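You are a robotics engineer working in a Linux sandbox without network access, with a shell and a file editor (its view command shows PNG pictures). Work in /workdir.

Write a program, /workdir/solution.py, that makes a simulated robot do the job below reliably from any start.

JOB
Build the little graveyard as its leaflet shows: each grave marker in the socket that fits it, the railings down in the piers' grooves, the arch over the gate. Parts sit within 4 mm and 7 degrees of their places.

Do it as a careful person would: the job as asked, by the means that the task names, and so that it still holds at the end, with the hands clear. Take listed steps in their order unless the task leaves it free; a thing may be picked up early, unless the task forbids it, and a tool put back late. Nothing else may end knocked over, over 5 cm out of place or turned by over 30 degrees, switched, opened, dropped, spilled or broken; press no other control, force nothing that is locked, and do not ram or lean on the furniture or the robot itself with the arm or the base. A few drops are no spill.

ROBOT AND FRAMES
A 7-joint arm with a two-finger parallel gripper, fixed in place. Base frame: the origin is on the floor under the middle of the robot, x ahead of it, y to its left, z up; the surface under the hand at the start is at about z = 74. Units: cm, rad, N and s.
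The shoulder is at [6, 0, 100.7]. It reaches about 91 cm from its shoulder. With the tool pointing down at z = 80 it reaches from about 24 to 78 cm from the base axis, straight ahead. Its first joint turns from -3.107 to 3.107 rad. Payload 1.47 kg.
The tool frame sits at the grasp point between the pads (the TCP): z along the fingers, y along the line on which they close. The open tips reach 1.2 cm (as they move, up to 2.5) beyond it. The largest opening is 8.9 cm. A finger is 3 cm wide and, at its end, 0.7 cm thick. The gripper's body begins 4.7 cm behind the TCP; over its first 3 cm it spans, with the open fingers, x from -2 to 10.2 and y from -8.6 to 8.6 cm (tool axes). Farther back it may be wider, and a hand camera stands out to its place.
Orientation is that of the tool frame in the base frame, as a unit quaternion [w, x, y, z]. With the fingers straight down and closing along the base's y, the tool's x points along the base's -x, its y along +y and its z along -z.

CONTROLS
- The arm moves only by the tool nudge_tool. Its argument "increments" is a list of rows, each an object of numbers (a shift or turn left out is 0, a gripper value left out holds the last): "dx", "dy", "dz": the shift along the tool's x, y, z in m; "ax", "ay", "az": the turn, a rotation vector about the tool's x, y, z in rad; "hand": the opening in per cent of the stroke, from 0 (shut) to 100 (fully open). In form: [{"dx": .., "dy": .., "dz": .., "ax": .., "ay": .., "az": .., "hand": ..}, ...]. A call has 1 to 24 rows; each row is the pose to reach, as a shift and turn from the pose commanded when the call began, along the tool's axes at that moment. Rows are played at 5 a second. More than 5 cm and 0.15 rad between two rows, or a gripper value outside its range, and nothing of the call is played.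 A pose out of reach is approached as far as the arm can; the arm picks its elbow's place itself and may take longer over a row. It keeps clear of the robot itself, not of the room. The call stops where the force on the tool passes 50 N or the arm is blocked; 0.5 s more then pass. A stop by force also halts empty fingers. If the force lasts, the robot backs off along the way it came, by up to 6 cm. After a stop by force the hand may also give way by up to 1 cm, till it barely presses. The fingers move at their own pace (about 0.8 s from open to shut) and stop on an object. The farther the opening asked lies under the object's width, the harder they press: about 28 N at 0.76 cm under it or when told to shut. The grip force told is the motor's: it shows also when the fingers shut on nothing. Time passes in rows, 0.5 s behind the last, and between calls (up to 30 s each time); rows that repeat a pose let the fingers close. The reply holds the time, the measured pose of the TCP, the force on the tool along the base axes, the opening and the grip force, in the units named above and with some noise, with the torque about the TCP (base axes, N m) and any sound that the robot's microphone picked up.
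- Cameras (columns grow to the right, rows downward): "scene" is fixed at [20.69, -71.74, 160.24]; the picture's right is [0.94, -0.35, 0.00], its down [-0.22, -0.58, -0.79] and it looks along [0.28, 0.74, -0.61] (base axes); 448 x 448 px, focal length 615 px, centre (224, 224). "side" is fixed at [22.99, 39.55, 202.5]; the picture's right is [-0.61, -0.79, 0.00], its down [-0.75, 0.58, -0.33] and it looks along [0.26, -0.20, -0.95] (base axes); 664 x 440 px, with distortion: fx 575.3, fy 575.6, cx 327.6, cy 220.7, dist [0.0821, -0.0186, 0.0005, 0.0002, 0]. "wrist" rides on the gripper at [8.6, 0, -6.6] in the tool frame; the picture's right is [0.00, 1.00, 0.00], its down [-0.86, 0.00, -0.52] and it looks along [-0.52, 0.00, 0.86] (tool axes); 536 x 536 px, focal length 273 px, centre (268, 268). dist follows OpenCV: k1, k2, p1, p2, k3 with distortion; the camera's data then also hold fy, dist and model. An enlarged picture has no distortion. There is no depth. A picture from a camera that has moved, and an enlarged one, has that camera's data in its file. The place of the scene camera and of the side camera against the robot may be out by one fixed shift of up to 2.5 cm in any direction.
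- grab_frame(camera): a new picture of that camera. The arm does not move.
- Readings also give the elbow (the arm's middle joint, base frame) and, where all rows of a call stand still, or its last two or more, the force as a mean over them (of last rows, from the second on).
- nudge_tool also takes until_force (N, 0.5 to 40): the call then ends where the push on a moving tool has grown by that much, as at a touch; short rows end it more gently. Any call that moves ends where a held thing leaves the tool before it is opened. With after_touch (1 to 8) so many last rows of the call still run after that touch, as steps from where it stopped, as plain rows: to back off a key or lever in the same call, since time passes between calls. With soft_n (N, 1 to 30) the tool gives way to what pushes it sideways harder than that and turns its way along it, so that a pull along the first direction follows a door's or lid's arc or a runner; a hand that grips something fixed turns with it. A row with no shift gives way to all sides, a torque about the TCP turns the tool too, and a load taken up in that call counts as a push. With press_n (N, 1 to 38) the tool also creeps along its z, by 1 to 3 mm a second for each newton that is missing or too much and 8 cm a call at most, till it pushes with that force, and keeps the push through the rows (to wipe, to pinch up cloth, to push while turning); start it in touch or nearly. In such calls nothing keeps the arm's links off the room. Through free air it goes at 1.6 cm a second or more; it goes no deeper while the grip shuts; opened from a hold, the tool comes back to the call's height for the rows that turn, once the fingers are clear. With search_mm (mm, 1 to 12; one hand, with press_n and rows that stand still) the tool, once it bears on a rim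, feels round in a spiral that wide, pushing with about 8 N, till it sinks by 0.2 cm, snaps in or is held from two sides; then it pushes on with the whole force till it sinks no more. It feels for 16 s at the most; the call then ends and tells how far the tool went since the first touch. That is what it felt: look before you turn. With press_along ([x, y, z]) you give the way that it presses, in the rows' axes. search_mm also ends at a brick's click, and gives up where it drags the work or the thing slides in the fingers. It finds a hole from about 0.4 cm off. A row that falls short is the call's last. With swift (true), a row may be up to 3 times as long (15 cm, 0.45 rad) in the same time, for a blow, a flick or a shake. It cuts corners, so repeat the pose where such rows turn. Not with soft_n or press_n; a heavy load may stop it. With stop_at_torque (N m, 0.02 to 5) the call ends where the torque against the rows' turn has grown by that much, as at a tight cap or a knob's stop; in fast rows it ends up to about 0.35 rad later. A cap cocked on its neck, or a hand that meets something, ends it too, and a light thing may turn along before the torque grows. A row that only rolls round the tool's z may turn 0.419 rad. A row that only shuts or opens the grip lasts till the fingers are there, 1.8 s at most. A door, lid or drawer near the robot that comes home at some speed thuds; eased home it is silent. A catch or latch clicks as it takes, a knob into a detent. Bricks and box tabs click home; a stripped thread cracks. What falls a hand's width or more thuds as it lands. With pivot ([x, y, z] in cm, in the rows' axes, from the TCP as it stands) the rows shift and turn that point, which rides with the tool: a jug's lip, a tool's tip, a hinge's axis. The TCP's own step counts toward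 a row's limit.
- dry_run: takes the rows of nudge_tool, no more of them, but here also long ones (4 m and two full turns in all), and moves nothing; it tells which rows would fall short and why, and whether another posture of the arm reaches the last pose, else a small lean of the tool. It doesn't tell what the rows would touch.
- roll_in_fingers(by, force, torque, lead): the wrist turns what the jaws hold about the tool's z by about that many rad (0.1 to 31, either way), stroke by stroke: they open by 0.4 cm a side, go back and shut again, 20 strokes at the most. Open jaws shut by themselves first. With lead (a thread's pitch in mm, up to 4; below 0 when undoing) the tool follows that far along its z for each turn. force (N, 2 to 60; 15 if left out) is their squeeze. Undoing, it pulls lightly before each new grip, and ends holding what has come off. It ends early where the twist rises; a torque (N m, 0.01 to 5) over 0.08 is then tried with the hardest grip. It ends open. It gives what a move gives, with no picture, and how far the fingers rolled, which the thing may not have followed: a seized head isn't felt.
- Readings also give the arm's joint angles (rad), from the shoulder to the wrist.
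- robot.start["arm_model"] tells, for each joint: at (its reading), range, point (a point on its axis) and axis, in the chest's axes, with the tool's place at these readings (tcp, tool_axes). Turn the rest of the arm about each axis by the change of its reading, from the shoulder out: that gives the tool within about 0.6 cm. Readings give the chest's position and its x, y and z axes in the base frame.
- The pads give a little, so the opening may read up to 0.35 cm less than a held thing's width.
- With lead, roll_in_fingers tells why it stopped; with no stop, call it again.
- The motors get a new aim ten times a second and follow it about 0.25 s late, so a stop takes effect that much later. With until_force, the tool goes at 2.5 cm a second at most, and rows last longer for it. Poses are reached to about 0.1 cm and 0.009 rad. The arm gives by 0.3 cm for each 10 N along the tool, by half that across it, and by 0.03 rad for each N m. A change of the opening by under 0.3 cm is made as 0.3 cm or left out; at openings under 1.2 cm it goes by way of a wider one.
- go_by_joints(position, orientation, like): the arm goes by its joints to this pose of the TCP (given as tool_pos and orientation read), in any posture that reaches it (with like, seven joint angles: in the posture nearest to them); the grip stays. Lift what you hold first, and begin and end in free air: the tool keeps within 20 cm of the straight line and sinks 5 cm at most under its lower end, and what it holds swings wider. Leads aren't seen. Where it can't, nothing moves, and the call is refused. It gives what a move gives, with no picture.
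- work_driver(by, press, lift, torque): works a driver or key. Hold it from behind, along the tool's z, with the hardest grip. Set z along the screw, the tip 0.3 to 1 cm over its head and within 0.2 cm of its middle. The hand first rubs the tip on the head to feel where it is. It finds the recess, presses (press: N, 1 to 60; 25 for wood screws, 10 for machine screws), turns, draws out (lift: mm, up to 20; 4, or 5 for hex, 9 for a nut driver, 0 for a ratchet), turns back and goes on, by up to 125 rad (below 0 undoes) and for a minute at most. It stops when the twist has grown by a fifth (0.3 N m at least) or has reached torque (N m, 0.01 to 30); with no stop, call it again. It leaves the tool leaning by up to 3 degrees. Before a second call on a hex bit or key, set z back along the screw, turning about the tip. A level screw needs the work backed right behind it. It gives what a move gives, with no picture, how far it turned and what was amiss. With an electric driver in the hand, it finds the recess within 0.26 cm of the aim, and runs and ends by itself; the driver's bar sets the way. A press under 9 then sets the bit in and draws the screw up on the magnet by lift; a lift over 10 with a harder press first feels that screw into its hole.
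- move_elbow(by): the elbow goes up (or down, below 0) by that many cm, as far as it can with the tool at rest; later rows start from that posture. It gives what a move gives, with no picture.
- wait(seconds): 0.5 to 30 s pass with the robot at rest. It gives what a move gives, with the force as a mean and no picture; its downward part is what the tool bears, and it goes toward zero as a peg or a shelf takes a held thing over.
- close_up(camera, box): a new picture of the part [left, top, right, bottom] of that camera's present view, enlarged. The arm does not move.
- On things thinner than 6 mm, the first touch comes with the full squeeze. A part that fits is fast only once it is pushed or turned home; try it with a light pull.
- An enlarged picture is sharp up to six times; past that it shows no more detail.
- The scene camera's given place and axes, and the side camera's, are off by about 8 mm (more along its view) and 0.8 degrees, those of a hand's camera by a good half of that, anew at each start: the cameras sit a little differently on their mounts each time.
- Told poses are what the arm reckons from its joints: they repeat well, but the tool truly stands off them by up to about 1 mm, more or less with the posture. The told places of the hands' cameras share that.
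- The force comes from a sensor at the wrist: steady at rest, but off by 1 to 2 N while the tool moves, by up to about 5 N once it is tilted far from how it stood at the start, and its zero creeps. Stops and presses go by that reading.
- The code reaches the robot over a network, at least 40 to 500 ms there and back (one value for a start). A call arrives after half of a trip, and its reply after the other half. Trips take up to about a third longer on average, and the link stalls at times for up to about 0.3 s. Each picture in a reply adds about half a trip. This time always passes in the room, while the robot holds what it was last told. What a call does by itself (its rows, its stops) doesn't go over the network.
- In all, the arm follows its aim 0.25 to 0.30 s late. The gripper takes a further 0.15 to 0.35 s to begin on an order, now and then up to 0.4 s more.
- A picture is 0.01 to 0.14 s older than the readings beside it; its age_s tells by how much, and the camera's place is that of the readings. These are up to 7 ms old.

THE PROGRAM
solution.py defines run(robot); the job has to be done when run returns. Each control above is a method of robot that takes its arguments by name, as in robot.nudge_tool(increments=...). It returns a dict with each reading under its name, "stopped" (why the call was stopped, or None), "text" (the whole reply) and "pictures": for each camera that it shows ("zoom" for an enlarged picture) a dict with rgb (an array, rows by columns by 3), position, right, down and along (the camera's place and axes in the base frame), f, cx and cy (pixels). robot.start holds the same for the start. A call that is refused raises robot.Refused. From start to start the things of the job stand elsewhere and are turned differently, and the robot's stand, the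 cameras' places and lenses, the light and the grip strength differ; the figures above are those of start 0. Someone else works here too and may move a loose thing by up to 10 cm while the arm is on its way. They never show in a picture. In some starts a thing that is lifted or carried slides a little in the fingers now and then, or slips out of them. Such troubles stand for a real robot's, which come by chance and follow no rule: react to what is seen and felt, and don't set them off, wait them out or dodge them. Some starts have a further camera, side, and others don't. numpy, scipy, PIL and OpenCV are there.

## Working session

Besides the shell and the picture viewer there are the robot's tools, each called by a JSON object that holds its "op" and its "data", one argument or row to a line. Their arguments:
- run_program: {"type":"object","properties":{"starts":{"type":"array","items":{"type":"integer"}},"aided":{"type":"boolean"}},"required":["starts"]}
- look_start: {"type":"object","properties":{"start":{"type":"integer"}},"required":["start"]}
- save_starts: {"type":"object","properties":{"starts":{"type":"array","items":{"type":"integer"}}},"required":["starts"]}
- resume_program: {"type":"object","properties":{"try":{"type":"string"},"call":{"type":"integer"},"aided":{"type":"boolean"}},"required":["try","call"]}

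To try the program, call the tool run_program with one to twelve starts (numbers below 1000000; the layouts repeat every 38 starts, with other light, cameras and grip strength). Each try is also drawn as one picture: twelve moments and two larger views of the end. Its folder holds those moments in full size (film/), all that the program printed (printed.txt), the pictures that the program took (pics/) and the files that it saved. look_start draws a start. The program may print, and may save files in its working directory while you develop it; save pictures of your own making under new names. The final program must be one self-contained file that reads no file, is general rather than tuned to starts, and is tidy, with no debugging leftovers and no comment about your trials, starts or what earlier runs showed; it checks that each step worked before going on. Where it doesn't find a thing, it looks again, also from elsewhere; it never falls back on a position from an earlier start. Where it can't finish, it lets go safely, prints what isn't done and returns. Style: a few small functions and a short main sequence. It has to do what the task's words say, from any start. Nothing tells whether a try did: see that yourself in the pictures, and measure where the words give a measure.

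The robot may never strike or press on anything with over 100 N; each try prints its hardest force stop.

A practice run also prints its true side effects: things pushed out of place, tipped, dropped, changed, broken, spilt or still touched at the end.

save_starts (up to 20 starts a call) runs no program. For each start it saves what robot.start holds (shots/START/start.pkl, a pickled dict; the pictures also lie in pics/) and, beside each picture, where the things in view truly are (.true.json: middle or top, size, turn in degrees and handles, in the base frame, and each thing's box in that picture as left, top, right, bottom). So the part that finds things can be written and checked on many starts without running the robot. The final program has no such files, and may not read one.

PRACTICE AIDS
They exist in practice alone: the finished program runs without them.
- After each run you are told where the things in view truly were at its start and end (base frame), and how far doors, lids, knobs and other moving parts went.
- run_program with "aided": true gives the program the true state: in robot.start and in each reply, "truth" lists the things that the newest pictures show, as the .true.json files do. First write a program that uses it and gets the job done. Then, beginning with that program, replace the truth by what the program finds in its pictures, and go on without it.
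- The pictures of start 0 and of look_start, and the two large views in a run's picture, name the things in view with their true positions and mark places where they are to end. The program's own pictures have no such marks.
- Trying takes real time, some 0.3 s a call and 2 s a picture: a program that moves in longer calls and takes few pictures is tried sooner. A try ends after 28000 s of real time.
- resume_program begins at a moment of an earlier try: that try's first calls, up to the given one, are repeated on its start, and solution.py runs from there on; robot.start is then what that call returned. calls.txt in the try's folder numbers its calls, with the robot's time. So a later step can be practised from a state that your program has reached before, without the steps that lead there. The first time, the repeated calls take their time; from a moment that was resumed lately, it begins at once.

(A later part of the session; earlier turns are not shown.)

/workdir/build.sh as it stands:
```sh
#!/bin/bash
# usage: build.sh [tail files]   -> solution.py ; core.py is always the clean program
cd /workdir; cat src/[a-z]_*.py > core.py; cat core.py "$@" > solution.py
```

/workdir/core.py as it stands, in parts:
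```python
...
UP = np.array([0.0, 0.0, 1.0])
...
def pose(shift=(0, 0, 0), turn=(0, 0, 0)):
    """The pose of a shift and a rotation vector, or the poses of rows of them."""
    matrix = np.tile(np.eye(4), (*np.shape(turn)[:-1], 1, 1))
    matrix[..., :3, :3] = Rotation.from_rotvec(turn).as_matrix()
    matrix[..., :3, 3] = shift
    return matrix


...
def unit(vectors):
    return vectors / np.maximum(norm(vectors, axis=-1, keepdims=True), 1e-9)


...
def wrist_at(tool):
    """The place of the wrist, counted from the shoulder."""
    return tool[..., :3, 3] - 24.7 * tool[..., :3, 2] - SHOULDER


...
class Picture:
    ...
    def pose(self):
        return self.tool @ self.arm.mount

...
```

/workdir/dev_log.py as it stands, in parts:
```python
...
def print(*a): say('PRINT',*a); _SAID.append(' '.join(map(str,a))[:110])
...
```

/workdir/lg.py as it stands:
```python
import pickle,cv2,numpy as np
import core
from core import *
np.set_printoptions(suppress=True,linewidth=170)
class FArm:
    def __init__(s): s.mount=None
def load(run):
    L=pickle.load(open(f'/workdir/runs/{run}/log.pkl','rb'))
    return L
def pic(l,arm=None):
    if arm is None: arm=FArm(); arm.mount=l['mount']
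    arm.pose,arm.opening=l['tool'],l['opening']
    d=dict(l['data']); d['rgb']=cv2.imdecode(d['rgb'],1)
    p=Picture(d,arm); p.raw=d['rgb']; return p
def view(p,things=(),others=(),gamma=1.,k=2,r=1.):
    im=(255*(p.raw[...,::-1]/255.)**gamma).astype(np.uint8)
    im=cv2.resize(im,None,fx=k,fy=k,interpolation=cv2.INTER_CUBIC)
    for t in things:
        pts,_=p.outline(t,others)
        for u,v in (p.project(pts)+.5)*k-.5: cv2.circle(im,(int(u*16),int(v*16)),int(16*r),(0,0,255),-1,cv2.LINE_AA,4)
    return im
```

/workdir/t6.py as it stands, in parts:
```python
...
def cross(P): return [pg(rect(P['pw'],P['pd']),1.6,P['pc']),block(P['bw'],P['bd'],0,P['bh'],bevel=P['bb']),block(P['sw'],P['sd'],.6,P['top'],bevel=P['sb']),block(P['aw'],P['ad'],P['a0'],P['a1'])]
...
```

View /workdir/runs/028_start125/film.png

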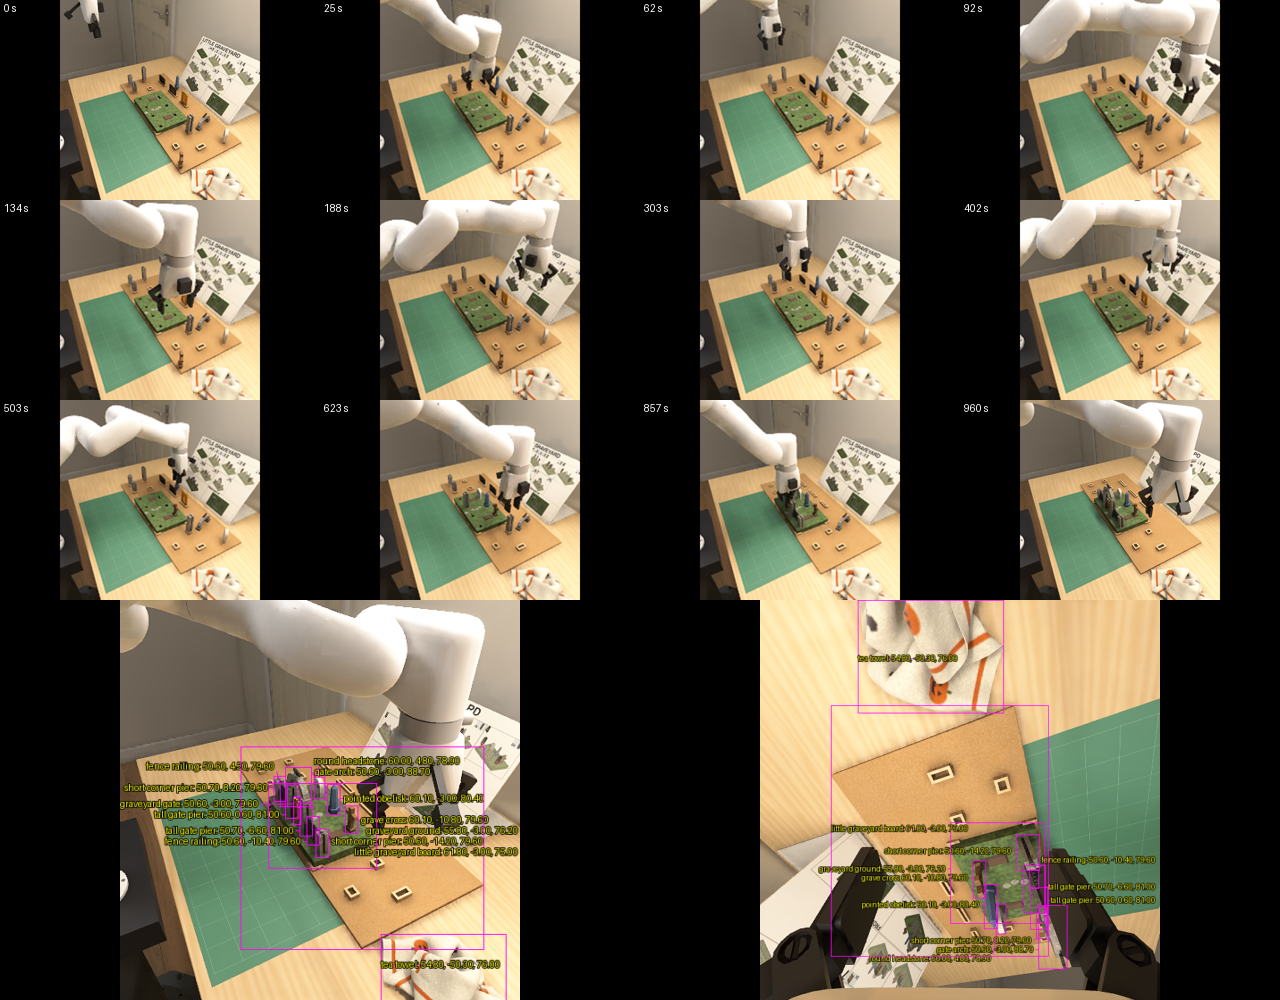

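{"op": "run_program", "data": {
  "starts": [127,128,129,130,131,132,133]
}}

```text
start 127: the program ran to its end; ended at 806 s after 367 calls; force stops 0; side effects: none; picture: runs/029_start127/film.png
truly, at the start (base frame, cm): short corner pier middle [51.3, 7.5, 79.0], turned -90.0 degrees; tall gate pier middle [60.8, 15.5, 80.3], turned 0.0 degrees; tall gate pier middle [60.3, -31.5, 80.3], turned -90.0 degrees; short corner pier middle [51.8, 15.0, 79.0], turned 0.0 degrees; fence railing middle [69.3, 8.5, 77.4], turned -90.0 degrees; fence railing middle [69.3, -3.5, 77.4], turned -90.0 degrees; graveyard gate middle [69.3, -14.5, 78.6], turned -90.0 degrees; gate arch middle [70.5, -25.3, 78.0], turned -117.0 degrees; round headstone middle [57.1, -41.7, 78.3], turned -22.0 degrees; pointed obelisk middle [58.3, 3.8, 79.8], turned -8.0 degrees; grave cross middle [36.1, -10.8, 78.1], turned -90.0 degrees
truly, at the end (base frame, cm): short corner pier middle [50.7, -24.2, 79.6], turned -90.0 degrees; tall gate pier middle [50.6, -9.4, 81.0], turned -89.0 degrees; tall gate pier middle [50.7, -16.6, 81.0], turned -91.0 degrees; short corner pier middle [50.6, -1.8, 79.6], turned -91.0 degrees; fence railing middle [50.6, -5.6, 79.6], turned -90.0 degrees; fence railing middle [50.6, -20.5, 79.6], turned -90.0 degrees; graveyard gate middle [50.7, -13.0, 79.6], turned -90.0 degrees; gate arch middle [50.6, -13.0, 88.7], turned 89.0 degrees; round headstone middle [60.1, -5.2, 78.9], turned -91.0 degrees; pointed obelisk middle [60.1, -13.0, 80.4], turned -90.0 degrees; grave cross middle [60.1, -20.8, 79.6], turned 91.0 degrees; tea towel middle [54.8, -60.3, 76.0], its own corners [[54.2, -73.5, 74.1], [60.8, -62.1, 74.2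], [49.1, -49.8, 74.1], [52.1, -68.7, 75.9]], 23% lying open; graveyard ground middle [55.8, -13.0, 76.2], turned -90.0 degrees; little graveyard board middle [61.8, -13.0, 75.0], turned -90.0 degrees; little graveyard leaflet middle [88.5, -18.7, 87.3], turned -89.0 degrees

start 128: the program ran to its end; ended at 957 s after 424 calls; force stops 0; side effects: none; picture: runs/029_start128/film.png
truly, at the start (base frame, cm): short corner pier middle [51.3, 17.5, 79.0], turned -90.0 degrees; tall gate pier middle [60.8, 25.5, 80.3], turned 0.0 degrees; tall gate pier middle [60.3, -21.5, 80.3], turned -90.0 degrees; short corner pier middle [51.8, 25.0, 79.0], turned 0.0 degrees; fence railing middle [69.3, 18.5, 77.4], turned -90.0 degrees; fence railing middle [69.3, 6.5, 77.4], turned -90.0 degrees; graveyard gate middle [69.3, -4.5, 78.6], turned -90.0 degrees; gate arch middle [76.1, -22.8, 78.0], turned -84.0 degrees; round headstone middle [70.7, -32.3, 78.3], turned -6.0 degrees; pointed obelisk middle [73.7, 4.8, 79.8], turned 64.0 degrees; grave cross middle [46.9, -33.4, 79.0], turned -16.0 degrees; graveyard ground middle [55.8, -3.0, 76.2], turned -90.0 degrees; little graveyard board middle [61.8, -3.0, 75.0], turned -90.0 degrees
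truly, at the end (base frame, cm): short corner pier middle [50.6, -14.2, 79.6], turned -91.0 degrees; tall gate pier middle [50.6, 0.6, 81.0], turned -90.0 degrees; tall gate pier middle [50.7, -6.6, 81.0], turned -90.0 degrees; short corner pier middle [50.6, 8.2, 79.6], turned -90.0 degrees; fence railing middle [50.6, 4.4, 79.6], turned -90.0 degrees; fence railing middle [50.7, -10.4, 79.6], turned -90.0 degrees; graveyard gate middle [50.7, -3.0, 79.6], turned -90.0 degrees; gate arch middle [50.7, -3.0, 88.7], turned 90.0 degrees; round headstone middle [60.1, 4.8, 78.9], turned -90.0 degrees; pointed obelisk middle [60.1, -3.0, 80.4], turned 30.0 degrees; grave cross middle [60.0, -10.8, 79.6], turned -90.0 degrees; tea towel middle [54.8, -50.3, 76.0], its own corners [[54.2, -63.5, 74.1], [60.8, -52.1, 74.2], [49.1, -39.8, 74.1], [52.1, -58.7, 75.9]], 23% lying open; graveyard ground middle [55.8, -3.0, 76.2], turned -90.0 degrees; little graveyard board middle [61.8, -3.0, 75.0], turned -90.0 degrees
a move was stopped: stopped in row 12: the held thing left the tool; the commanded pose is now the measured one
a move was stopped: stopped in row 6: the held thing left the tool; the commanded pose is now the measured one

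start 129: the program ran to its end; ended at 923 s after 420 calls; force stops 0; side effects: none; picture: runs/029_start129/film.png
truly, at the start (base frame, cm): short corner pier middle [51.3, 37.5, 79.0], turned -90.0 degrees; tall gate pier middle [60.8, 45.5, 80.3], turned 0.0 degrees; tall gate pier middle [60.3, -1.5, 80.3], turned -90.0 degrees; short corner pier middle [51.8, 45.0, 79.0], turned 0.0 degrees; fence railing middle [69.3, 38.5, 77.4], turned -90.0 degrees; fence railing middle [69.3, 26.5, 77.4], turned -90.0 degrees; graveyard gate middle [69.3, 15.5, 78.6], turned -90.0 degrees; gate arch middle [73.8, 0.8, 78.0], turned 123.0 degrees; round headstone middle [72.7, -9.8, 78.3], turned -105.0 degrees; pointed obelisk middle [62.7, 38.3, 79.8], turned -42.0 degrees; grave cross middle [40.7, 10.0, 78.1], turned -180.0 degrees; graveyard ground middle [55.8, 17.0, 76.2], turned -90.0 degrees; little graveyard board middle [61.8, 17.0, 75.0], turned -90.0 degrees
truly, at the end (base frame, cm): short corner pier middle [50.6, 28.2, 79.6], turned -91.0 degrees; tall gate pier middle [50.6, 20.6, 81.0], turned 90.0 degrees; tall gate pier middle [50.6, 13.4, 81.0], turned -90.0 degrees; short corner pier middle [50.6, 5.8, 79.6], turned -91.0 degrees; fence railing middle [50.6, 9.6, 79.6], turned -90.0 degrees; fence railing middle [50.6, 24.4, 79.6], turned -90.0 degrees; graveyard gate middle [50.7, 17.0, 79.6], turned -90.0 degrees; gate arch middle [50.7, 17.0, 88.7], turned -90.0 degrees; round headstone middle [60.0, 24.8, 78.9], turned -90.0 degrees; pointed obelisk middle [60.0, 17.1, 80.4], turned -150.0 degrees; grave cross middle [60.1, 9.3, 79.6], turned -90.0 degrees; tea towel middle [54.8, -30.3, 76.0], its own corners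 [[54.1, -43.5, 74.1], [60.7, -32.1, 74.2], [49.1, -19.8, 74.1], [52.0, -38.7, 75.9]], 23% lying open; graveyard ground middle [55.8, 17.0, 76.2], turned -90.0 degrees; little graveyard board middle [61.8, 17.0, 75.0], turned -90.0 degrees
a move was stopped: stopped in row 17: the held thing left the tool; the commanded pose is now the measured one

start 130: the program ran to its end; ended at 857 s after 331 calls; force stops 0; side effects: none; picture: runs/029_start130/film.png
truly, at the start (base frame, cm): short corner pier middle [51.3, 17.5, 79.0], turned -90.0 degrees; tall gate pier middle [60.8, 25.5, 80.3], turned 0.0 degrees; tall gate pier middle [60.3, -21.5, 80.3], turned -90.0 degrees; short corner pier middle [51.8, 25.0, 79.0], turned 0.0 degrees; fence railing middle [69.3, 18.5, 77.4], turned -90.0 degrees; fence railing middle [69.3, 6.5, 77.4], turned -90.0 degrees; graveyard gate middle [69.3, -4.5, 78.6], turned -90.0 degrees; gate arch middle [71.9, -12.7, 78.0], turned 143.0 degrees; round headstone middle [61.5, -26.3, 78.3], turned -34.0 degrees; pointed obelisk middle [74.1, 6.8, 79.8], turned 70.0 degrees; grave cross middle [49.0, -29.3, 79.0], turned -159.0 degrees; graveyard ground middle [55.8, -3.0, 76.2], turned -90.0 degrees; little graveyard board middle [61.8, -3.0, 75.0], turned -90.0 degrees
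truly, at the end (base frame, cm): short corner pier middle [50.6, -14.1, 79.6], turned -90.0 degrees; tall gate pier middle [50.7, 0.6, 81.0], turned -90.0 degrees; tall gate pier middle [50.7, -6.6, 81.0], turned -90.0 degrees; short corner pier middle [50.6, 8.2, 79.6], turned -89.0 degrees; fence railing middle [50.7, 4.4, 79.6], turned -90.0 degrees; fence railing middle [50.6, -10.3, 79.6], turned -90.0 degrees; graveyard gate middle [50.6, -3.0, 79.6], turned -90.0 degrees; gate arch middle [50.7, -3.0, 88.7], turned -90.0 degrees; round headstone middle [60.1, 4.8, 78.9], turned -90.0 degrees; pointed obelisk middle [60.1, -2.9, 80.4], turned 150.0 degrees; grave cross middle [60.1, -10.7, 79.6], turned -90.0 degrees; tea towel middle [54.8, -50.3, 76.0], its own corners [[54.2, -63.5, 74.1], [60.8, -52.1, 74.2], [49.1, -39.8, 74.1], [52.1, -58.7, 75.9]], 23% lying open; graveyard ground middle [55.8, -3.0, 76.2], turned -90.0 degrees; little graveyard board middle [61.8, -3.0, 75.0], turned -90.0 degrees

start 131: the program ran to its end; ended at 841 s after 358 calls; force stops 0; side effects: none; picture: runs/029_start131/film.png
truly, at the start (base frame, cm): short corner pier middle [51.3, 27.5, 79.0], turned -90.0 degrees; tall gate pier middle [60.8, 35.5, 80.3], turned 0.0 degrees; tall gate pier middle [60.3, -11.5, 80.3], turned -90.0 degrees; short corner pier middle [51.8, 35.0, 79.0], turned 0.0 degrees; fence railing middle [69.3, 28.5, 77.4], turned -90.0 degrees; fence railing middle [69.3, 16.5, 77.4], turned -90.0 degrees; graveyard gate middle [69.3, 5.5, 78.6], turned -90.0 degrees; gate arch middle [70.2, -0.9, 78.0], turned -173.0 degrees; round headstone middle [65.7, -20.5, 78.3], turned 20.0 degrees; pointed obelisk middle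 [72.9, 9.2, 79.8], turned -32.0 degrees; grave cross middle [37.5, 11.4, 78.1], turned 66.0 degrees; graveyard ground middle [55.8, 7.0, 76.2], turned -90.0 degrees; little graveyard board middle [61.8, 7.0, 75.0], turned -90.0 degrees
truly, at the end (base frame, cm): short corner pier middle [50.7, -4.2, 79.6], turned -90.0 degrees; tall gate pier middle [50.7, 10.6, 81.0], turned -90.0 degrees; tall gate pier middle [50.6, 3.4, 81.0], turned -90.0 degrees; short corner pier middle [50.7, 18.3, 79.6], turned -90.0 degrees; fence railing middle [50.7, 14.5, 79.6], turned -90.0 degrees; fence railing middle [50.7, -0.5, 79.6], turned -90.0 degrees; graveyard gate middle [50.6, 7.0, 79.6], turned -90.0 degrees; gate arch middle [50.6, 7.0, 88.7], turned 90.0 degrees; round headstone middle [60.1, 14.8, 78.9], turned -91.0 degrees; pointed obelisk middle [60.0, 7.1, 80.4], turned 30.0 degrees; grave cross middle [60.1, -0.8, 79.6], turned -90.0 degrees; tea towel middle [54.8, -40.3, 76.0], its own corners [[54.1, -53.5, 74.1], [60.7, -42.1, 74.2], [49.1, -29.8, 74.1], [52.1, -48.7, 75.9]], 23% lying open; graveyard ground middle [55.8, 7.0, 76.2], turned -90.0 degrees; little graveyard board middle [61.8, 7.0, 75.0], turned -90.0 degrees

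start 132: the program ran to its end; ended at 757 s after 340 calls; force stops 0; side effects: none; picture: runs/029_start132/film.png
truly, at the start (base frame, cm): short corner pier middle [51.3, 17.5, 79.0], turned -90.0 degrees; tall gate pier middle [60.8, 25.5, 80.3], turned 0.0 degrees; tall gate pier middle [60.3, -21.5, 80.3], turned -90.0 degrees; short corner pier middle [51.8, 25.0, 79.0], turned 0.0 degrees; fence railing middle [69.3, 18.5, 77.4], turned -90.0 degrees; fence railing middle [69.3, 6.5, 77.4], turned -90.0 degrees; graveyard gate middle [69.3, -4.5, 78.6], turned -90.0 degrees; gate arch middle [71.3, -21.9, 78.0], turned 157.0 degrees; round headstone middle [61.8, -26.1, 78.3], turned 107.0 degrees; pointed obelisk middle [74.9, -2.5, 79.8], turned -154.0 degrees; grave cross middle [39.2, -17.7, 78.1], turned 44.0 degrees; graveyard ground middle [55.8, -3.0, 76.2], turned -90.0 degrees; little graveyard board middle [61.8, -3.0, 75.0], turned -90.0 degrees
truly, at the end (base frame, cm): short corner pier middle [50.6, -14.2, 79.6], turned -90.0 degrees; tall gate pier middle [50.7, 0.6, 81.0], turned -90.0 degrees; tall gate pier middle [50.7, -6.6, 81.0], turned -90.0 degrees; short corner pier middle [50.7, 8.2, 79.6], turned -90.0 degrees; fence railing middle [50.7, 4.5, 79.6], turned -90.0 degrees; fence railing middle [50.7, -10.5, 79.6], turned -91.0 degrees; graveyard gate middle [50.6, -3.0, 79.6], turned -90.0 degrees; gate arch middle [50.6, -3.0, 88.7], turned 90.0 degrees; round headstone middle [60.0, 4.9, 78.9], turned -90.0 degrees; pointed obelisk middle [60.1, -3.0, 80.4], turned 150.0 degrees; grave cross middle [60.1, -10.8, 79.6], turned 90.0 degrees; tea towel middle [54.8, -50.3, 76.0], its own corners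 [[54.2, -63.5, 74.1], [60.8, -52.1, 74.2], [49.1, -39.8, 74.1], [52.1, -58.7, 75.9]], 23% lying open; graveyard ground middle [55.8, -3.0, 76.2], turned -90.0 degrees; little graveyard board middle [61.8, -3.0, 75.0], turned -90.0 degrees

start 133: the program ran to its end; ended at 1494 s after 621 calls; force stops 0; side effects: none; picture: runs/029_start133/film.png
truly, at the start (base frame, cm): short corner pier middle [56.3, 12.5, 79.0], turned -90.0 degrees; tall gate pier middle [65.8, 20.5, 80.3], turned 0.0 degrees; tall gate pier middle [65.3, -26.5, 80.3], turned -90.0 degrees; short corner pier middle [56.8, 20.0, 79.0], turned 0.0 degrees; fence railing middle [74.3, 13.5, 77.4], turned -90.0 degrees; fence railing middle [74.3, 1.5, 77.4], turned -90.0 degrees; graveyard gate middle [74.3, -9.5, 78.6], turned -90.0 degrees; gate arch middle [77.7, -1.9, 78.0], turned 96.0 degrees; round headstone middle [72.2, -31.4, 78.3], turned 103.0 degrees; pointed obelisk middle [65.3, 11.5, 79.8], turned -60.0 degrees; grave cross middle [43.2, -34.7, 75.6], turned 140.0 degrees; graveyard ground middle [60.8, -8.0, 76.2], turned -90.0 degrees
truly, at the end (base frame, cm): short corner pier middle [55.7, -19.2, 79.6], turned -90.0 degrees; tall gate pier middle [55.7, -4.4, 81.0], turned -90.0 degrees; tall gate pier middle [55.7, -11.6, 81.0], turned -90.0 degrees; short corner pier middle [55.7, 3.2, 79.6], turned -90.0 degrees; fence railing middle [55.7, -0.6, 79.6], turned -90.0 degrees; fence railing middle [55.6, -15.3, 79.6], turned -90.0 degrees; graveyard gate middle [55.6, -8.0, 79.6], turned -90.0 degrees; gate arch middle [55.7, -8.0, 88.7], turned -90.0 degrees; round headstone middle [65.0, -0.2, 78.9], turned -90.0 degrees; pointed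 obelisk middle [65.0, -8.0, 80.4], turned -90.0 degrees; grave cross middle [65.0, -15.8, 79.6], turned 90.0 degrees; tea towel middle [59.8, -55.3, 76.0], its own corners [[59.2, -68.5, 74.1], [65.8, -57.1, 74.2], [54.1, -44.8, 74.1], [57.1, -63.7, 75.9]], 23% lying open; graveyard ground middle [60.8, -8.0, 76.2], turned -90.0 degrees; little graveyard board middle [66.8, -8.0, 75.0], turned -90.0 degrees
it found no way there; nothing moved
a move fell short
it found no way there; nothing moved
a move fell short
a move fell short
a move fell short
```

View /workdir/runs/029_start133/film.png

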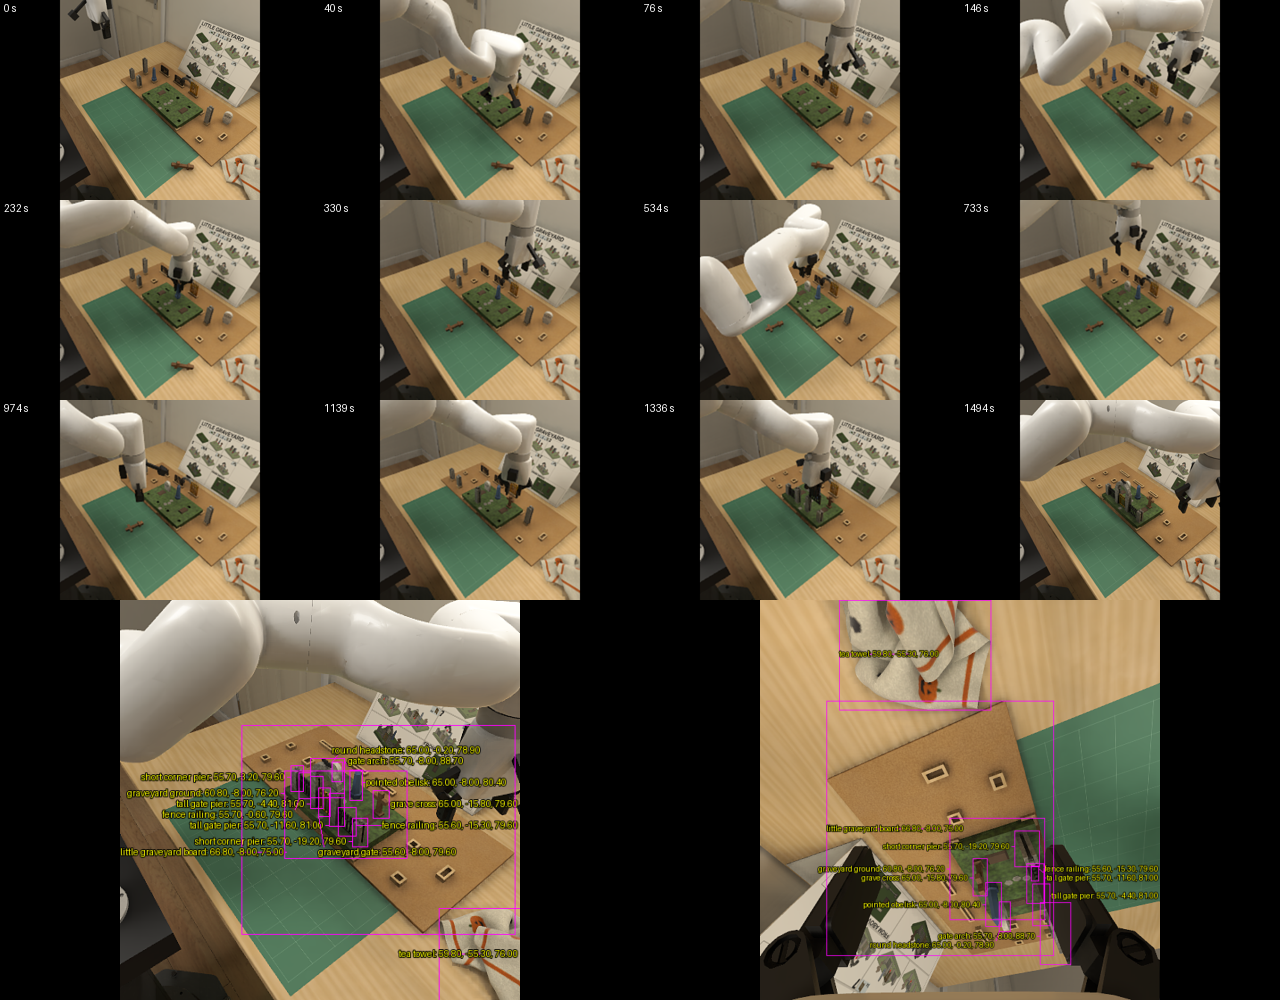

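```bash
cd /workdir && grep -n "go_by" runs/029_start133/calls.txt; ls runs | grep "start57\|start19$\|start95\|start133"; for d in runs/022_start57; do grep "^==\|PRINT" $d/log.txt | cut -c1-190 | head -30; done; cat mc.py | head -70
```

```text
2:2 4.6 s go_by_joints
122:122 312.8 s go_by_joints
211:211 540.7 s go_by_joints
218:218 554.1 s go_by_joints
269:269 690.7 s go_by_joints
276:276 704.6 s go_by_joints
328:328 838.1 s go_by_joints
335:335 851.6 s go_by_joints
433:433 1094.1 s go_by_joints
011_start19
016_start19
018_start57
022_start57
029_start133
== survey call 28 [20s]
== railing D [74.3  1.5 77.5] tilt 1 w 6.5 d 0.17 tip 0.0 pick lean 61 roll 0.0 cam 0.9 put lean 30 roll -1.7 cam -0.5 goal [42.8 -8.  74.2] call 86 [174s]
== obelisk A [65.3 11.5 79.7] tilt 0 w 1.7 d 1.0 tip 0.0 pick lean 0 roll -0.8 cam -0.0 put lean 0 roll -0.7 cam 0.0 goal [65. -8. 77.] call 116 [209s]
== cross A [ 43.2 -34.7  75.5] tilt 77 w 1.0 d 1.0 tip 0.0 pick lean 57 roll -0.1 cam 0.8 put lean 20 roll -1.8 cam -0.3 goal [ 65.  -15.8  77. ] call 135 [228s]
== headstone A [ 72.2 -31.4  78.2] tilt 0 w 1.2 d 1.0 tip 0.0 pick lean 10 roll 0.9 cam 0.2 put lean 10 roll 1.6 cam 0.2 goal [65.  -0.2 77. ] call 162 [256s]
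== tall pier A [65.8 20.5 80.3] tilt 0 w 2.0 d 1.0 tip 0.0 pick lean 0 roll 0.3 cam -0.0 put lean 0 roll 1.5 cam -0.0 goal [55.6 -4.4 77. ] call 185 [277s]
== tall pier A [ 65.3 -26.5  80.3] tilt 0 w 2.0 d 1.0 tip 0.0 pick lean 0 roll -2.0 cam -0.0 put lean 0 roll -1.8 cam 0.0 goal [ 55.6 -11.6  77. ] call 207 [296s]
== short pier A [56.8 20.  78.9] tilt 1 w 2.0 d 1.0 tip 0.0 pick lean 1 roll 0.4 cam -0.0 put lean 0 roll 1.6 cam -0.0 goal [55.6  3.2 77. ] call 226 [312s]
== short pier A [56.3 12.5 78.9] tilt 0 w 2.0 d 1.0 tip 0.0 pick lean 0 roll -1.3 cam 0.0 put lean 0 roll -1.9 cam 0.0 goal [ 55.6 -19.2  77. ] call 245 [329s]
== railing A [74.3 13.5 77.5] tilt 1 w 0.5 d 1.0 tip 0.0 pick lean 1 roll -1.4 cam 0.0 put lean 0 roll -1.6 cam 0.0 goal [55.6 -0.6 77. ] call 264 [347s]
== railing B [42.8 -5.2 74.2] tilt 90 w 6.5 d 0.17 tip 0.0 pick lean 40 roll -1.7 cam -0.6 put lean 50 roll 0.2 cam 0.8 goal [74.3 13.5 74.8] call 287 [374s]
== railing A [74.4 13.6 77.6] tilt 4 w 0.5 d 1.0 tip 0.0 pick lean 11 roll 1.8 cam -0.2 put lean 10 roll 1.3 cam -0.2 goal [ 55.6 -15.4  77. ] call 322 [406s]
== gate A [74.3 -9.5 78.7] tilt 1 w 0.5 d 1.0 tip 0.0 pick lean 1 roll -1.7 cam 0.0 put lean 0 roll -1.7 cam 0.0 goal [55.6 -8.  77. ] call 349 [433s]
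== arch A [77.7 -1.9 78. ] tilt 0 w 1.4 d 1.0 tip 0.0 pick lean 10 roll 1.4 cam 0.2 put lean 10 roll -1.7 cam 0.2 goal [55.6 -8.  85.5] call 374 [455s]
== survey call 396 [476s]
# planner on parts fallen near their own starting places:  mc.py first last [only-file]
from lg import *
import sys,time,json,glob
N={'grave cross':CROSS,'pointed obelisk':OBELISK,'round headstone':HEADSTONE,'tall gate pier':TALL_PIER,'short corner pier':SHORT_PIER,'fence railing':RAILING,'graveyard gate':GATE,'gate arch':ARCH}
def layout(n):
    T={}
    for f in glob.glob(f'shots/{n}/pics/*.true.json'):
        j=json.load(open(f))
        for t in (j if isinstance(j,list) else j['things']): T[t['name'],tuple(t['centre'])]=t
    T=list(T.values()); g=[t for t in T if t['name']=='graveyard ground']
    if g: gx,gy=g[0]['centre'][:2]
    else:
        c=[t for t in T if t['name']=='graveyard gate'][0]['centre']; gx,gy=c[0]-13.5,c[1]+1.5
    sc=Scene(Thing(GROUND,upright(gx,gy,77.1,-np.pi/2)),None,[],[])
    for t in T:
        if t['name'] in N:
            k=N[t['name']]; p=Part(k.shape,upright(*t['centre'][:2],t['centre'][2]-t['size'][2]/2+k.foot,np.radians(t['yaw'])),k)
            for h in sc.holders(k):
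                if p.sits_at(h,.5): p.pose=h
            sc.parts.append(p)
    return sc
def rest(k,rng):
    if k is OBELISK: return pose(turn=(np.pi/2+.07,0,0))
    if k is CROSS: return pose(turn=(np.pi/2+.05,0,0))
    if k is ARCH: return pose(turn=(np.pi/2+.075,0,0))
    if k in (TALL_PIER,SHORT_PIER): return pose(turn=(np.pi/2,0,0))@upright(0,0,0,rng.integers(2)*np.pi/2)
    return pose(turn=(np.pi/2,0,0))
def case(i):
    rng=np.random.default_rng(i)
    while True:
        sc=layout(rng.integers(38))
        if len(sc.parts)==11: break
    part=sc.parts[rng.integers(11)]; k=part.kind; c0=part.centre
    step=[i for i,st in enumerate(STEPS) if k in st][0]
    for p in sc.parts:
        s=[i for i,st in enumerate(STEPS) if p.kind in st][0]
        if p is not part and (s<step or s==step and rng.random()<.5): p.pose=sc.free(sc.places(p.kind))[0]
    while True:
        post=upright(0,0,0,rng.uniform(0,6.3))@rest(k,rng); c=apply(post,k.shape.centre); xy=c0[:2]+rng.normal(0,4,2)
        if i>=1000 and rng.random()<.4: xy=xy+rng.random()*(sc.free(sc.places(k))[0][:2,3]-c0[:2])
        x,y,_=apply(inv(sc.ground.pose),(*xy,0))
        z=77.1+(0 if abs(x)<13 and abs(y)<8 else BOARD_TOP if abs(x)<33 and -9<y<21 else TABLE_TOP)
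        part.pose=pose((xy[0]-c[0],xy[1]-c[1],z+.03-Thing(k.shape,post).bottom))@post
        if min(part.gap(o) for o in sc.things(part))>0.02:
            if i<1000: return sc,part
            a=rng.uniform(0,6.3); step=pose((.1*np.cos(a),.1*np.sin(a),0))
            for _ in range(40):
                nxt=replace(part,pose=step@part.pose)
                if min(nxt.gap(o) for o in sc.things(part))<0.02: return sc,part
                part.pose=nxt.pose
                x,y,_=apply(inv(sc.ground.pose),part.centre)
                if z>77 and not(abs(x)<13 and abs(y)<8) or z>74.5 and not(abs(x)<33 and -9<y<21): break
def play(sc,target):
    out=[]; moved={target}
    for _ in range(20):
        if sc.built(target) and all(p.pose[2,2]>.99 for p in moved): return out+['done']
        m=next_move(sc)
        if not m: return out+['STUCK']
        part,plan=m
        part.pose=plan.goal; moved.add(part)
        if part is target or not sc.built(part) or plan.depth<1:
            out.append(part.kind.name[:3]+('' if sc.built(part) else '>'+('B' if plan.goal[2,2]>.9 else 'D'))+f' w{plan.width} d{plan.depth}')
    return out+['LONG']
if __name__=='__main__':
    ids=range(int(sys.argv[1]),int(sys.argv[2])) if sys.argv[1]!='-' else map(int,sys.argv[2:])
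    for i in ids:
        sc,part=case(i); t0=time.time(); at=apply(inv(sc.ground.pose),part.centre)[:2].round(); up=(inv(sc.ground.pose)@part.pose)[:2,2].round(1)
        print(i,part.kind.name,'g',sc.ground.pose[:2,3].round(),'at',at,'up',up,play(sc,part),f'{time.time()-t0:.0f}s',flush=True)
```

```bash
cd /workdir && cp solution.py solution_v14.py && ./build.sh dev_log.py
```

```text
(no output)
```

{"op": "run_program", "data": {
  "starts": [133],
  "aided": true
}}

```text
start 133: the program ran to its end; ended at 984 s after 427 calls; force stops 0; side effects: none; picture: runs/030_start133/film.png
truly, at the start (base frame, cm): short corner pier middle [56.3, 12.5, 79.0], turned -90.0 degrees; tall gate pier middle [65.8, 20.5, 80.3], turned 0.0 degrees; tall gate pier middle [65.3, -26.5, 80.3], turned -90.0 degrees; short corner pier middle [56.8, 20.0, 79.0], turned 0.0 degrees; fence railing middle [74.3, 13.5, 77.4], turned -90.0 degrees; fence railing middle [74.3, 1.5, 77.4], turned -90.0 degrees; graveyard gate middle [74.3, -9.5, 78.6], turned -90.0 degrees; gate arch middle [77.7, -1.9, 78.0], turned 96.0 degrees; round headstone middle [72.2, -31.4, 78.3], turned 103.0 degrees; pointed obelisk middle [65.3, 11.5, 79.8], turned -60.0 degrees; grave cross middle [43.2, -34.7, 75.6], turned 140.0 degrees; graveyard ground middle [60.8, -8.0, 76.2], turned -90.0 degrees
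truly, at the end (base frame, cm): short corner pier middle [55.6, -19.2, 79.6], turned -89.0 degrees; tall gate pier middle [55.7, -4.4, 81.0], turned -90.0 degrees; tall gate pier middle [55.7, -11.6, 81.0], turned -90.0 degrees; short corner pier middle [55.7, 3.2, 79.6], turned -90.0 degrees; fence railing middle [55.6, -0.5, 79.6], turned -90.0 degrees; fence railing middle [55.6, -15.3, 79.6], turned -90.0 degrees; graveyard gate middle [55.6, -8.0, 79.6], turned -90.0 degrees; gate arch middle [55.7, -8.0, 88.7], turned 90.0 degrees; round headstone middle [65.0, -0.2, 78.9], turned -90.0 degrees; pointed obelisk middle [65.0, -8.0, 80.4], turned -90.0 degrees; grave cross middle [65.1, -15.8, 79.6], turned -90.0 degrees; tea towel middle [59.8, -55.3, 76.0], its own corners [[59.2, -68.5, 74.1], [65.8, -57.1, 74.2], [54.1, -44.8, 74.1], [57.1, -63.7, 75.9]], 23% lying open; graveyard ground middle [60.8, -8.0, 76.2], turned -90.0 degrees; little graveyard board middle [66.8, -8.0, 75.0], turned -90.0 degrees
S11/0; OBE; CRO(A t78 w1.0 d1.0); it found no way there; nothing moved; a move fell short; it found no way there; nothing moved; S11/1; CRO(A t77 w1.0 d1.0); HEA; TAL; TAL; SHO; SHO; RAI; RAI; GAT; ARC; S11/11 [418s]
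```

```bash
cd /workdir && n=$(grep -n "== cross" runs/030_start133/log.txt | head -1 | cut -d: -f1); sed -n "$n,$((n+34))p" runs/030_start133/log.txt | grep -v "fit p\|FOUND" | cut -c1-250; n=$(grep -n "== cross" runs/030_start133/log.txt | tail -1 | cut -d: -f1); sed -n "$n,$((n+16))p" runs/030_start133/log.txt | grep -v "fit p\|FOUND" | cut -c1-250; sed -n 204,222p runs/029_start133/calls.txt; cat lg.py; ls runs/029_start133/pics | sed -n '1p;$p'; ls runs/029_start133/pics | wc -l
```

```text
== cross A [ 43.3 -34.7  75.6] tilt 78 w 1.0 d 1.0 tip 0.0 pick lean 58 roll -0.1 cam 0.8 put lean 20 roll 1.3 cam -0.3 goal [ 65.  -15.7  77.1] call 102 [111s]
  t252 c104 travel op 2.4 uf None -> [ 35.63 -28.39  90.75] err [-0.14  0.15  0.  ] rot 0.5 F [ 0.2  0.3 -0.7] w 2.45 q3567 [-0.9 -2.9  0.3  2.4]   
  t253 c105 travel op 2.4 uf None -> [ 35.75 -28.57  90.75] err [-0.02 -0.03  0.  ] rot 0.2 F [ 0.6  0.1 -0.6] w 2.45 q3567 [-1.  -2.9  0.3  2.5]   
  t256 c107 move op None uf None -> [ 35.76 -28.55  90.75] err [-0.01 -0.01  0.  ] rot 0.4 F [ 0.6  0.1 -0.5] w 2.45 q3567 [-0.7 -3.1  0.2  2.8]   
  t257 c109 move op None uf None -> [ 35.84 -28.52  90.78] err [0.03 0.03 0.03] rot 0.1 F [ 0.5  0.1 -0.6] w 2.45 q3567 [-0.7 -3.   0.2  2.7]   
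  t266 c111 pick op None uf 6.0 -> [ 40.64 -32.5   76.93] err [0.04 0.01 0.05] rot 0.1 F [ 0.3  0.2 -0.6] w 2.45 q3567 [-2.  -3.1  0.7  2.3]   
  t268 c113 move op None uf None -> [ 40.78 -32.49  76.92] err [0.12 0.01 0.03] rot 0.2 F [ 0.6  0.3 -0.5] w 2.45 q3567 [-2.  -3.   0.7  2.3]   
  t270 c114 pick op 0 uf None -> [ 40.74 -32.49  76.95] err [0.05 0.01 0.05] rot 0.2 F [0.6 0.3 1.1] w 1.01 q3567 [-2.  -3.1  0.7  2.3]   
  t274 c115 pick op None uf None -> [ 40.68 -32.44  90.99] err [-0.01  0.06  0.02] rot 0.2 F [ 0.3  0.1 -1. ] w 1.01 q3567 [-1.4 -2.7  0.3  2.2]   
  t275 c116 travel op None uf None -> [ 40.64 -32.46  95.85] err [-0.05  0.02  0.03] rot 0.2 F [ 0.3 -0.1 -1.2] w 1.01 q3567 [-1.1 -2.5  0.2  2.1]   
  t277 c117 travel op None uf None -> [ 40.66 -32.52 106.  ] err [-0.01 -0.04  0.  ] rot 0.1 F [ 0.6  0.  -0.5] w 1.01 q3567 [-0.2 -2.  -0.3  1.8]   
PRINT it found no way there; nothing moved
  t281 c119 move op None uf None -> [ 54.52 -23.1  100.04] err [-10.47  -6.84   4.22] rot 40.2 F [ 0.1  0.  -0.9] w 1.01 q3567 [ 1.4 -1.7 -1.6  3.1]   SHORT row 18 (row 18: joint 6, 7 at its end (1 is at the shoulder); short by 0.9 cm and 0.052 rad)
PRINT a move fell short
  t283 c120 let_go op 0 uf None -> [ 54.52 -23.08 100.05] err [0.   0.02 0.01] rot 0.0 F [ 0.3  0.2 -0.7] w 1.01 q3567 [ 1.4 -1.7 -1.6  3.1]   
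  t284 c121 travel op None uf None -> [ 54.52 -23.08 100.05] err [0.   0.02 0.01] rot 0.0 F [ 0.   0.2 -0.7] w 1.01 q3567 [ 1.4 -1.7 -1.6  3.1]   
  t285 c122 travel op None uf None -> [ 54.29 -23.17 100.98] err [-0.23 -0.08 -5.02] rot 0.5 F [ 0.4 -0.1 -0.9] w 1.01 q3567 [ 1.4 -1.7 -1.7  3.1]   SHORT row 1 (row 1: joint 6, 7 at its end (1 is at the shoulder); short by 2.1 cm and 0.0 rad)
PRINT it found no way there; nothing moved
  t288 c124 move op None uf None -> [42.78 -7.9  98.15] err [-0.    0.08 -0.03] rot 0.4 F [ 0.2  0.2 -0.6] w 1.01 q3567 [ 1.1 -2.  -1.4  2.7]   
  t302 c127 let_go op None uf 4 -> [42.9  -7.99 80.95] err [ 0.12 -0.01  3.77] rot 0.5 F [ 0.3 -0.2  0.4] w 1.01 q3567 [ 1.6 -1.6 -1.1  2.4] TOUCH  
  t304 c128 let_go op 2.01 uf None -> [42.79 -7.92 80.96] err [-0.11  0.07  0.01] rot 0.2 F [ 0.3  0.2 -0.4] w 1.99 q3567 [ 1.6 -1.6 -1.1  2.4]   
  t307 c129 run op None uf None -> [41.37 -7.92 91.33] err [0.02 0.01 0.09] rot 0.5 F [ 0.3 -0.3 -0.7] w 1.99 q3567 [ 1.2 -1.9 -1.3  2.6]   
== survey call 129 [129s]
  t309 c130 travel op None uf None -> [41.38 -7.88 98.4 ] err [ 0.03  0.05 -0.02] rot 0.5 F [ 0.3  0.2 -0.4] w 1.99 q3567 [ 1.1 -2.  -1.4  2.7]   
  t310 c131 travel op None uf None -> [ 41.42  -7.84 106.08] err [0.06 0.08 0.08] rot 0.4 F [ 0.2 -0.1 -0.5] w 1.99 q3567 [ 1.  -2.1 -1.5  2.8]   
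  t320 c133 move op 8.9 uf None -> [62.34 22.57 98.51] err [0.03 0.03 0.09] rot 0.3 F [ 0.1 -0.1 -0.2] w 8.88 q3567 [ 0.4 -0.2  1.3 -1.2]   
  t322 c135 move op None uf None -> [62.32 22.57 98.4 ] err [ 0.01  0.03 -0.02] rot 0.3 F [ 0.1  0.1 -0.6] w 8.88 q3567 [ 0.4 -0.2  1.3 -1.2]   
  t326 c137 travel op 8.9 uf None -> [71.99 14.9  98.46] err [0.04 0.   0.04] rot 0.2 F [ 0.4  0.1 -0.3] w 8.88 q3567 [ 0.1 -0.1  1.6  0. ]   
  t331 c139 travel op 8.9 uf None -> [66.51  3.81 98.41] err [-0.02 -0.05 -0.01] rot 0.1 F [ 0.2  0.2 -0.6] w 8.88 q3567 [-0.2  0.1  1.3  1.3]   
  t334 c141 travel op 8.9 uf None -> [ 63.19 -17.54  98.38] err [ 0.04 -0.01 -0.04] rot 0.3 F [ 0.5 -0.2 -0.8] w 8.88 q3567 [-0.3  0.1  1.3  1.2]   
  t339 c143 travel op 8.9 uf None -> [73.   -9.21 98.5 ] err [0.01 0.01 0.08] rot 0.4 F [ 0.3  0.1 -0.5] w 8.88 q3567 [-0.   0.   1.6 -0. ]   
== cross A [44.6 -7.1 75.7] tilt 77 w 1.0 d 1.0 tip 0.0 pick lean 57 roll 0.7 cam 0.8 put lean 20 roll -1.8 cam -0.3 goal [ 65.  -15.7  77.1] call 195 [211s]
  t486 c197 travel op 2.4 uf None -> [38.01 -0.15 90.86] err [ 0.03 -0.04  0.12] rot 0.5 F [ 0.6  0.1 -0.6] w 2.35 q3567 [ 0.7 -0.9  0.6  2. ]   
  t488 c199 move op None uf None -> [37.99 -0.15 90.76] err [ 0.01 -0.04  0.02] rot 0.1 F [ 0.5  0.5 -0.8] w 2.35 q3567 [ 0.2 -1.2  0.9  2.2]   
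  t490 c201 move op None uf None -> [37.91 -0.09 90.77] err [-0.06 -0.02  0.03] rot 0.0 F [ 0.6  0.5 -0.7] w 2.35 q3567 [ 0.2 -1.2  0.9  2.2]   
  t499 c203 pick op None uf 6.0 -> [42.27 -4.68 76.96] err [ 0.01 -0.08  0.01] rot 0.0 F [ 0.3  0.3 -0.4] w 2.35 q3567 [ 0.2 -1.9  0.9  2.9]   
  t501 c205 move op None uf None -> [42.24 -4.66 76.95] err [-0.07 -0.05  0.01] rot 0.1 F [ 0.2  0.1 -0.5] w 2.35 q3567 [ 0.2 -1.9  0.9  2.9]   
  t504 c206 pick op 0 uf None -> [42.28 -4.59 76.96] err [-0.01  0.03  0.02] rot 0.2 F [ 0.2 -0.1 -0.5] w 1.01 q3567 [ 0.2 -1.9  1.   2.9]   
  t507 c207 pick op None uf None -> [42.36 -4.61 91.04] err [0.07 0.01 0.03] rot 0.2 F [ 0.4  0.  -0.9] w 1.01 q3567 [ 0.2 -1.5  0.7  2.2]   
  t516 c209 travel op None uf None -> [ 65.04 -15.25  95.78] err [ 0.05 -0.01 -0.04] rot 0.2 F [-0.1 -0.1 -0.6] w 1.01 q3567 [-0.1 -0.3  1.1 -1.6]   
   slide [ 0.02 -0.    0.03] [-0.  -0.7 -0.2] | true-est [0.06 0.   0.04] tilt 0 est 0.8 yaw -0
  t521 c211 lower op None uf 5 -> [ 65.   -15.23  85.25] err [ 0.01  0.02 -0.  ] rot 0.2 F [ 0.3  0.1 -0.6] w 1.01 q3567 [-0.1 -0.3  0.9 -1.5]   
204 517.8 s close_up
205 523.7 s nudge_tool
206 527.3 s nudge_tool
207 528.2 s nudge_tool
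208 533.7 s nudge_tool
209 535.4 s nudge_tool
210 537.2 s nudge_tool
211 540.7 s go_by_joints
212 544.3 s nudge_tool
213 545.2 s nudge_tool
214 547.5 s nudge_tool
215 548.6 s nudge_tool
216 550.2 s nudge_tool
217 551.5 s nudge_tool
218 554.1 s go_by_joints
219 558.8 s nudge_tool
220 558.9 s close_up
221 563.3 s nudge_tool
222 563.5 s close_up
import pickle,cv2,numpy as np
import core
from core import *
np.set_printoptions(suppress=True,linewidth=170)
class FArm:
    def __init__(s): s.mount=None
def load(run):
    L=pickle.load(open(f'/workdir/runs/{run}/log.pkl','rb'))
    return L
def pic(l,arm=None):
    if arm is None: arm=FArm(); arm.mount=l['mount']
    arm.pose,arm.opening=l['tool'],l['opening']
    d=dict(l['data']); d['rgb']=cv2.imdecode(d['rgb'],1)
    p=Picture(d,arm); p.raw=d['rgb']; return p
def view(p,things=(),others=(),gamma=1.,k=2,r=1.):
    im=(255*(p.raw[...,::-1]/255.)**gamma).astype(np.uint8)
    im=cv2.resize(im,None,fx=k,fy=k,interpolation=cv2.INTER_CUBIC)
    for t in things:
        pts,_=p.outline(t,others)
        for u,v in (p.project(pts)+.5)*k-.5: cv2.circle(im,(int(u*16),int(v*16)),int(16*r),(0,0,255),-1,cv2.LINE_AA,4)
    return im
000_scene.json
678_zoom.png
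362
```

```bash
cd /workdir && ./build.sh && cat > t49.py <<'EOF'
from lg import *
M=pickle.load(open('shots/0/start.pkl','rb'))['arm_model']
def fk(q):
    T=np.eye(4)
    for a,p,at,qq in zip(M['axis'],M['point'],M['at'],q):
        T=T@pose(p)@pose(turn=np.array(a)*(qq-at))@pose(-np.array(p))
    E=np.eye(4); E[:3,:3]=np.array(M['tool_axes']).T; E[:3,3]=M['tcp']
    return pose((0,0,100.7))@T@E
def wrist_twists(tools):
    """About the angles of the fifth and the last joint at these poses, with the elbow up."""
    x, y, z = np.moveaxis(tools[..., :3, :3], -1, 0)
    forearm = wrist_at(tools) * (1, 1, 0)
    for _ in range(4):
        axle = unit(np.cross(forearm, z))
        joint = wrist_at(tools) - 7.6 * np.cross(z, axle)
        span, ahead = norm(joint, axis=-1, keepdims=True), unit(joint * (1, 1, 0))
        slope = np.arccos(-joint[..., 2:] / span) - np.arccos(np.minimum(1, (span + 347 / span) / 70.2)) - 0.22
        forearm = ahead * np.sin(slope) - UP * np.cos(slope)
    return np.arccos((axle * np.cross(UP, ahead)).sum(-1)), np.arccos((axle * y).sum(-1))
if __name__=='__main__':
    rng=np.random.default_rng(0); Q=[];T=[]
    while len(Q)<3000:
        q=np.array([rng.uniform(-1,1),rng.uniform(-.5,1.5),0,rng.uniform(.5,3),rng.uniform(-3,3),rng.uniform(.1,2.5),rng.uniform(-3,3)]); t=fk(q)
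        if 74<t[2,3]<96 and t[2,2]<-.43 and 30<norm(t[:2,3])<85: Q.append(q);T.append(t)
    Q=np.array(Q);T=np.array(T); a,b=wrist_twists(T)
    e5=a-abs(Q[:,4]); e7=np.pi-b-abs(Q[:,6]); e7b=b-abs(Q[:,6])
    for lo,hi in((.1,.3),(.3,.6),(.6,1),(1,2.5)):
      for l5,h5 in ((0,1.5),(1.5,2.2),(2.2,3)):
        m=(Q[:,5]>lo)&(Q[:,5]<hi)&(abs(Q[:,4])>l5)&(abs(Q[:,4])<h5)
        if m.any(): print(lo,hi,l5,h5,m.sum(),np.percentile(abs(e5[m]),[50,90]).round(2),np.percentile(abs(e7[m]),[50,90]).round(2),np.percentile(abs(e7b[m]),[50,90]).round(2))
EOF
python3 t49.py
```

```text
0.1 0.3 0 1.5 252 [0.2  0.59] [0.18 0.53] [1.42 2.58]
0.1 0.3 1.5 2.2 117 [0.35 0.63] [0.38 0.7 ] [1.38 2.6 ]
0.1 0.3 2.2 3 112 [0.14 0.32] [0.18 0.43] [1.51 2.54]
0.3 0.6 0 1.5 375 [0.02 0.08] [0.02 0.08] [1.44 2.69]
0.3 0.6 1.5 2.2 158 [0.05 0.12] [0.06 0.13] [1.33 2.67]
0.3 0.6 2.2 3 146 [0.02 0.06] [0.03 0.08] [1.46 2.68]
0.6 1 0 1.5 592 [0.   0.01] [0.   0.01] [1.51 2.73]
0.6 1 1.5 2.2 147 [0.01 0.02] [0.02 0.03] [1.47 2.59]
0.6 1 2.2 3 47 [0.   0.01] [0.   0.01] [1.46 2.63]
1 2.5 0 1.5 1038 [0. 0.] [0. 0.] [1.54 2.69]
1 2.5 1.5 2.2 14 [0. 0.] [0.01 0.01] [1.47 2.82]
1 2.5 2.2 3 2 [0. 0.] [0. 0.] [1.84 2.13]
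```

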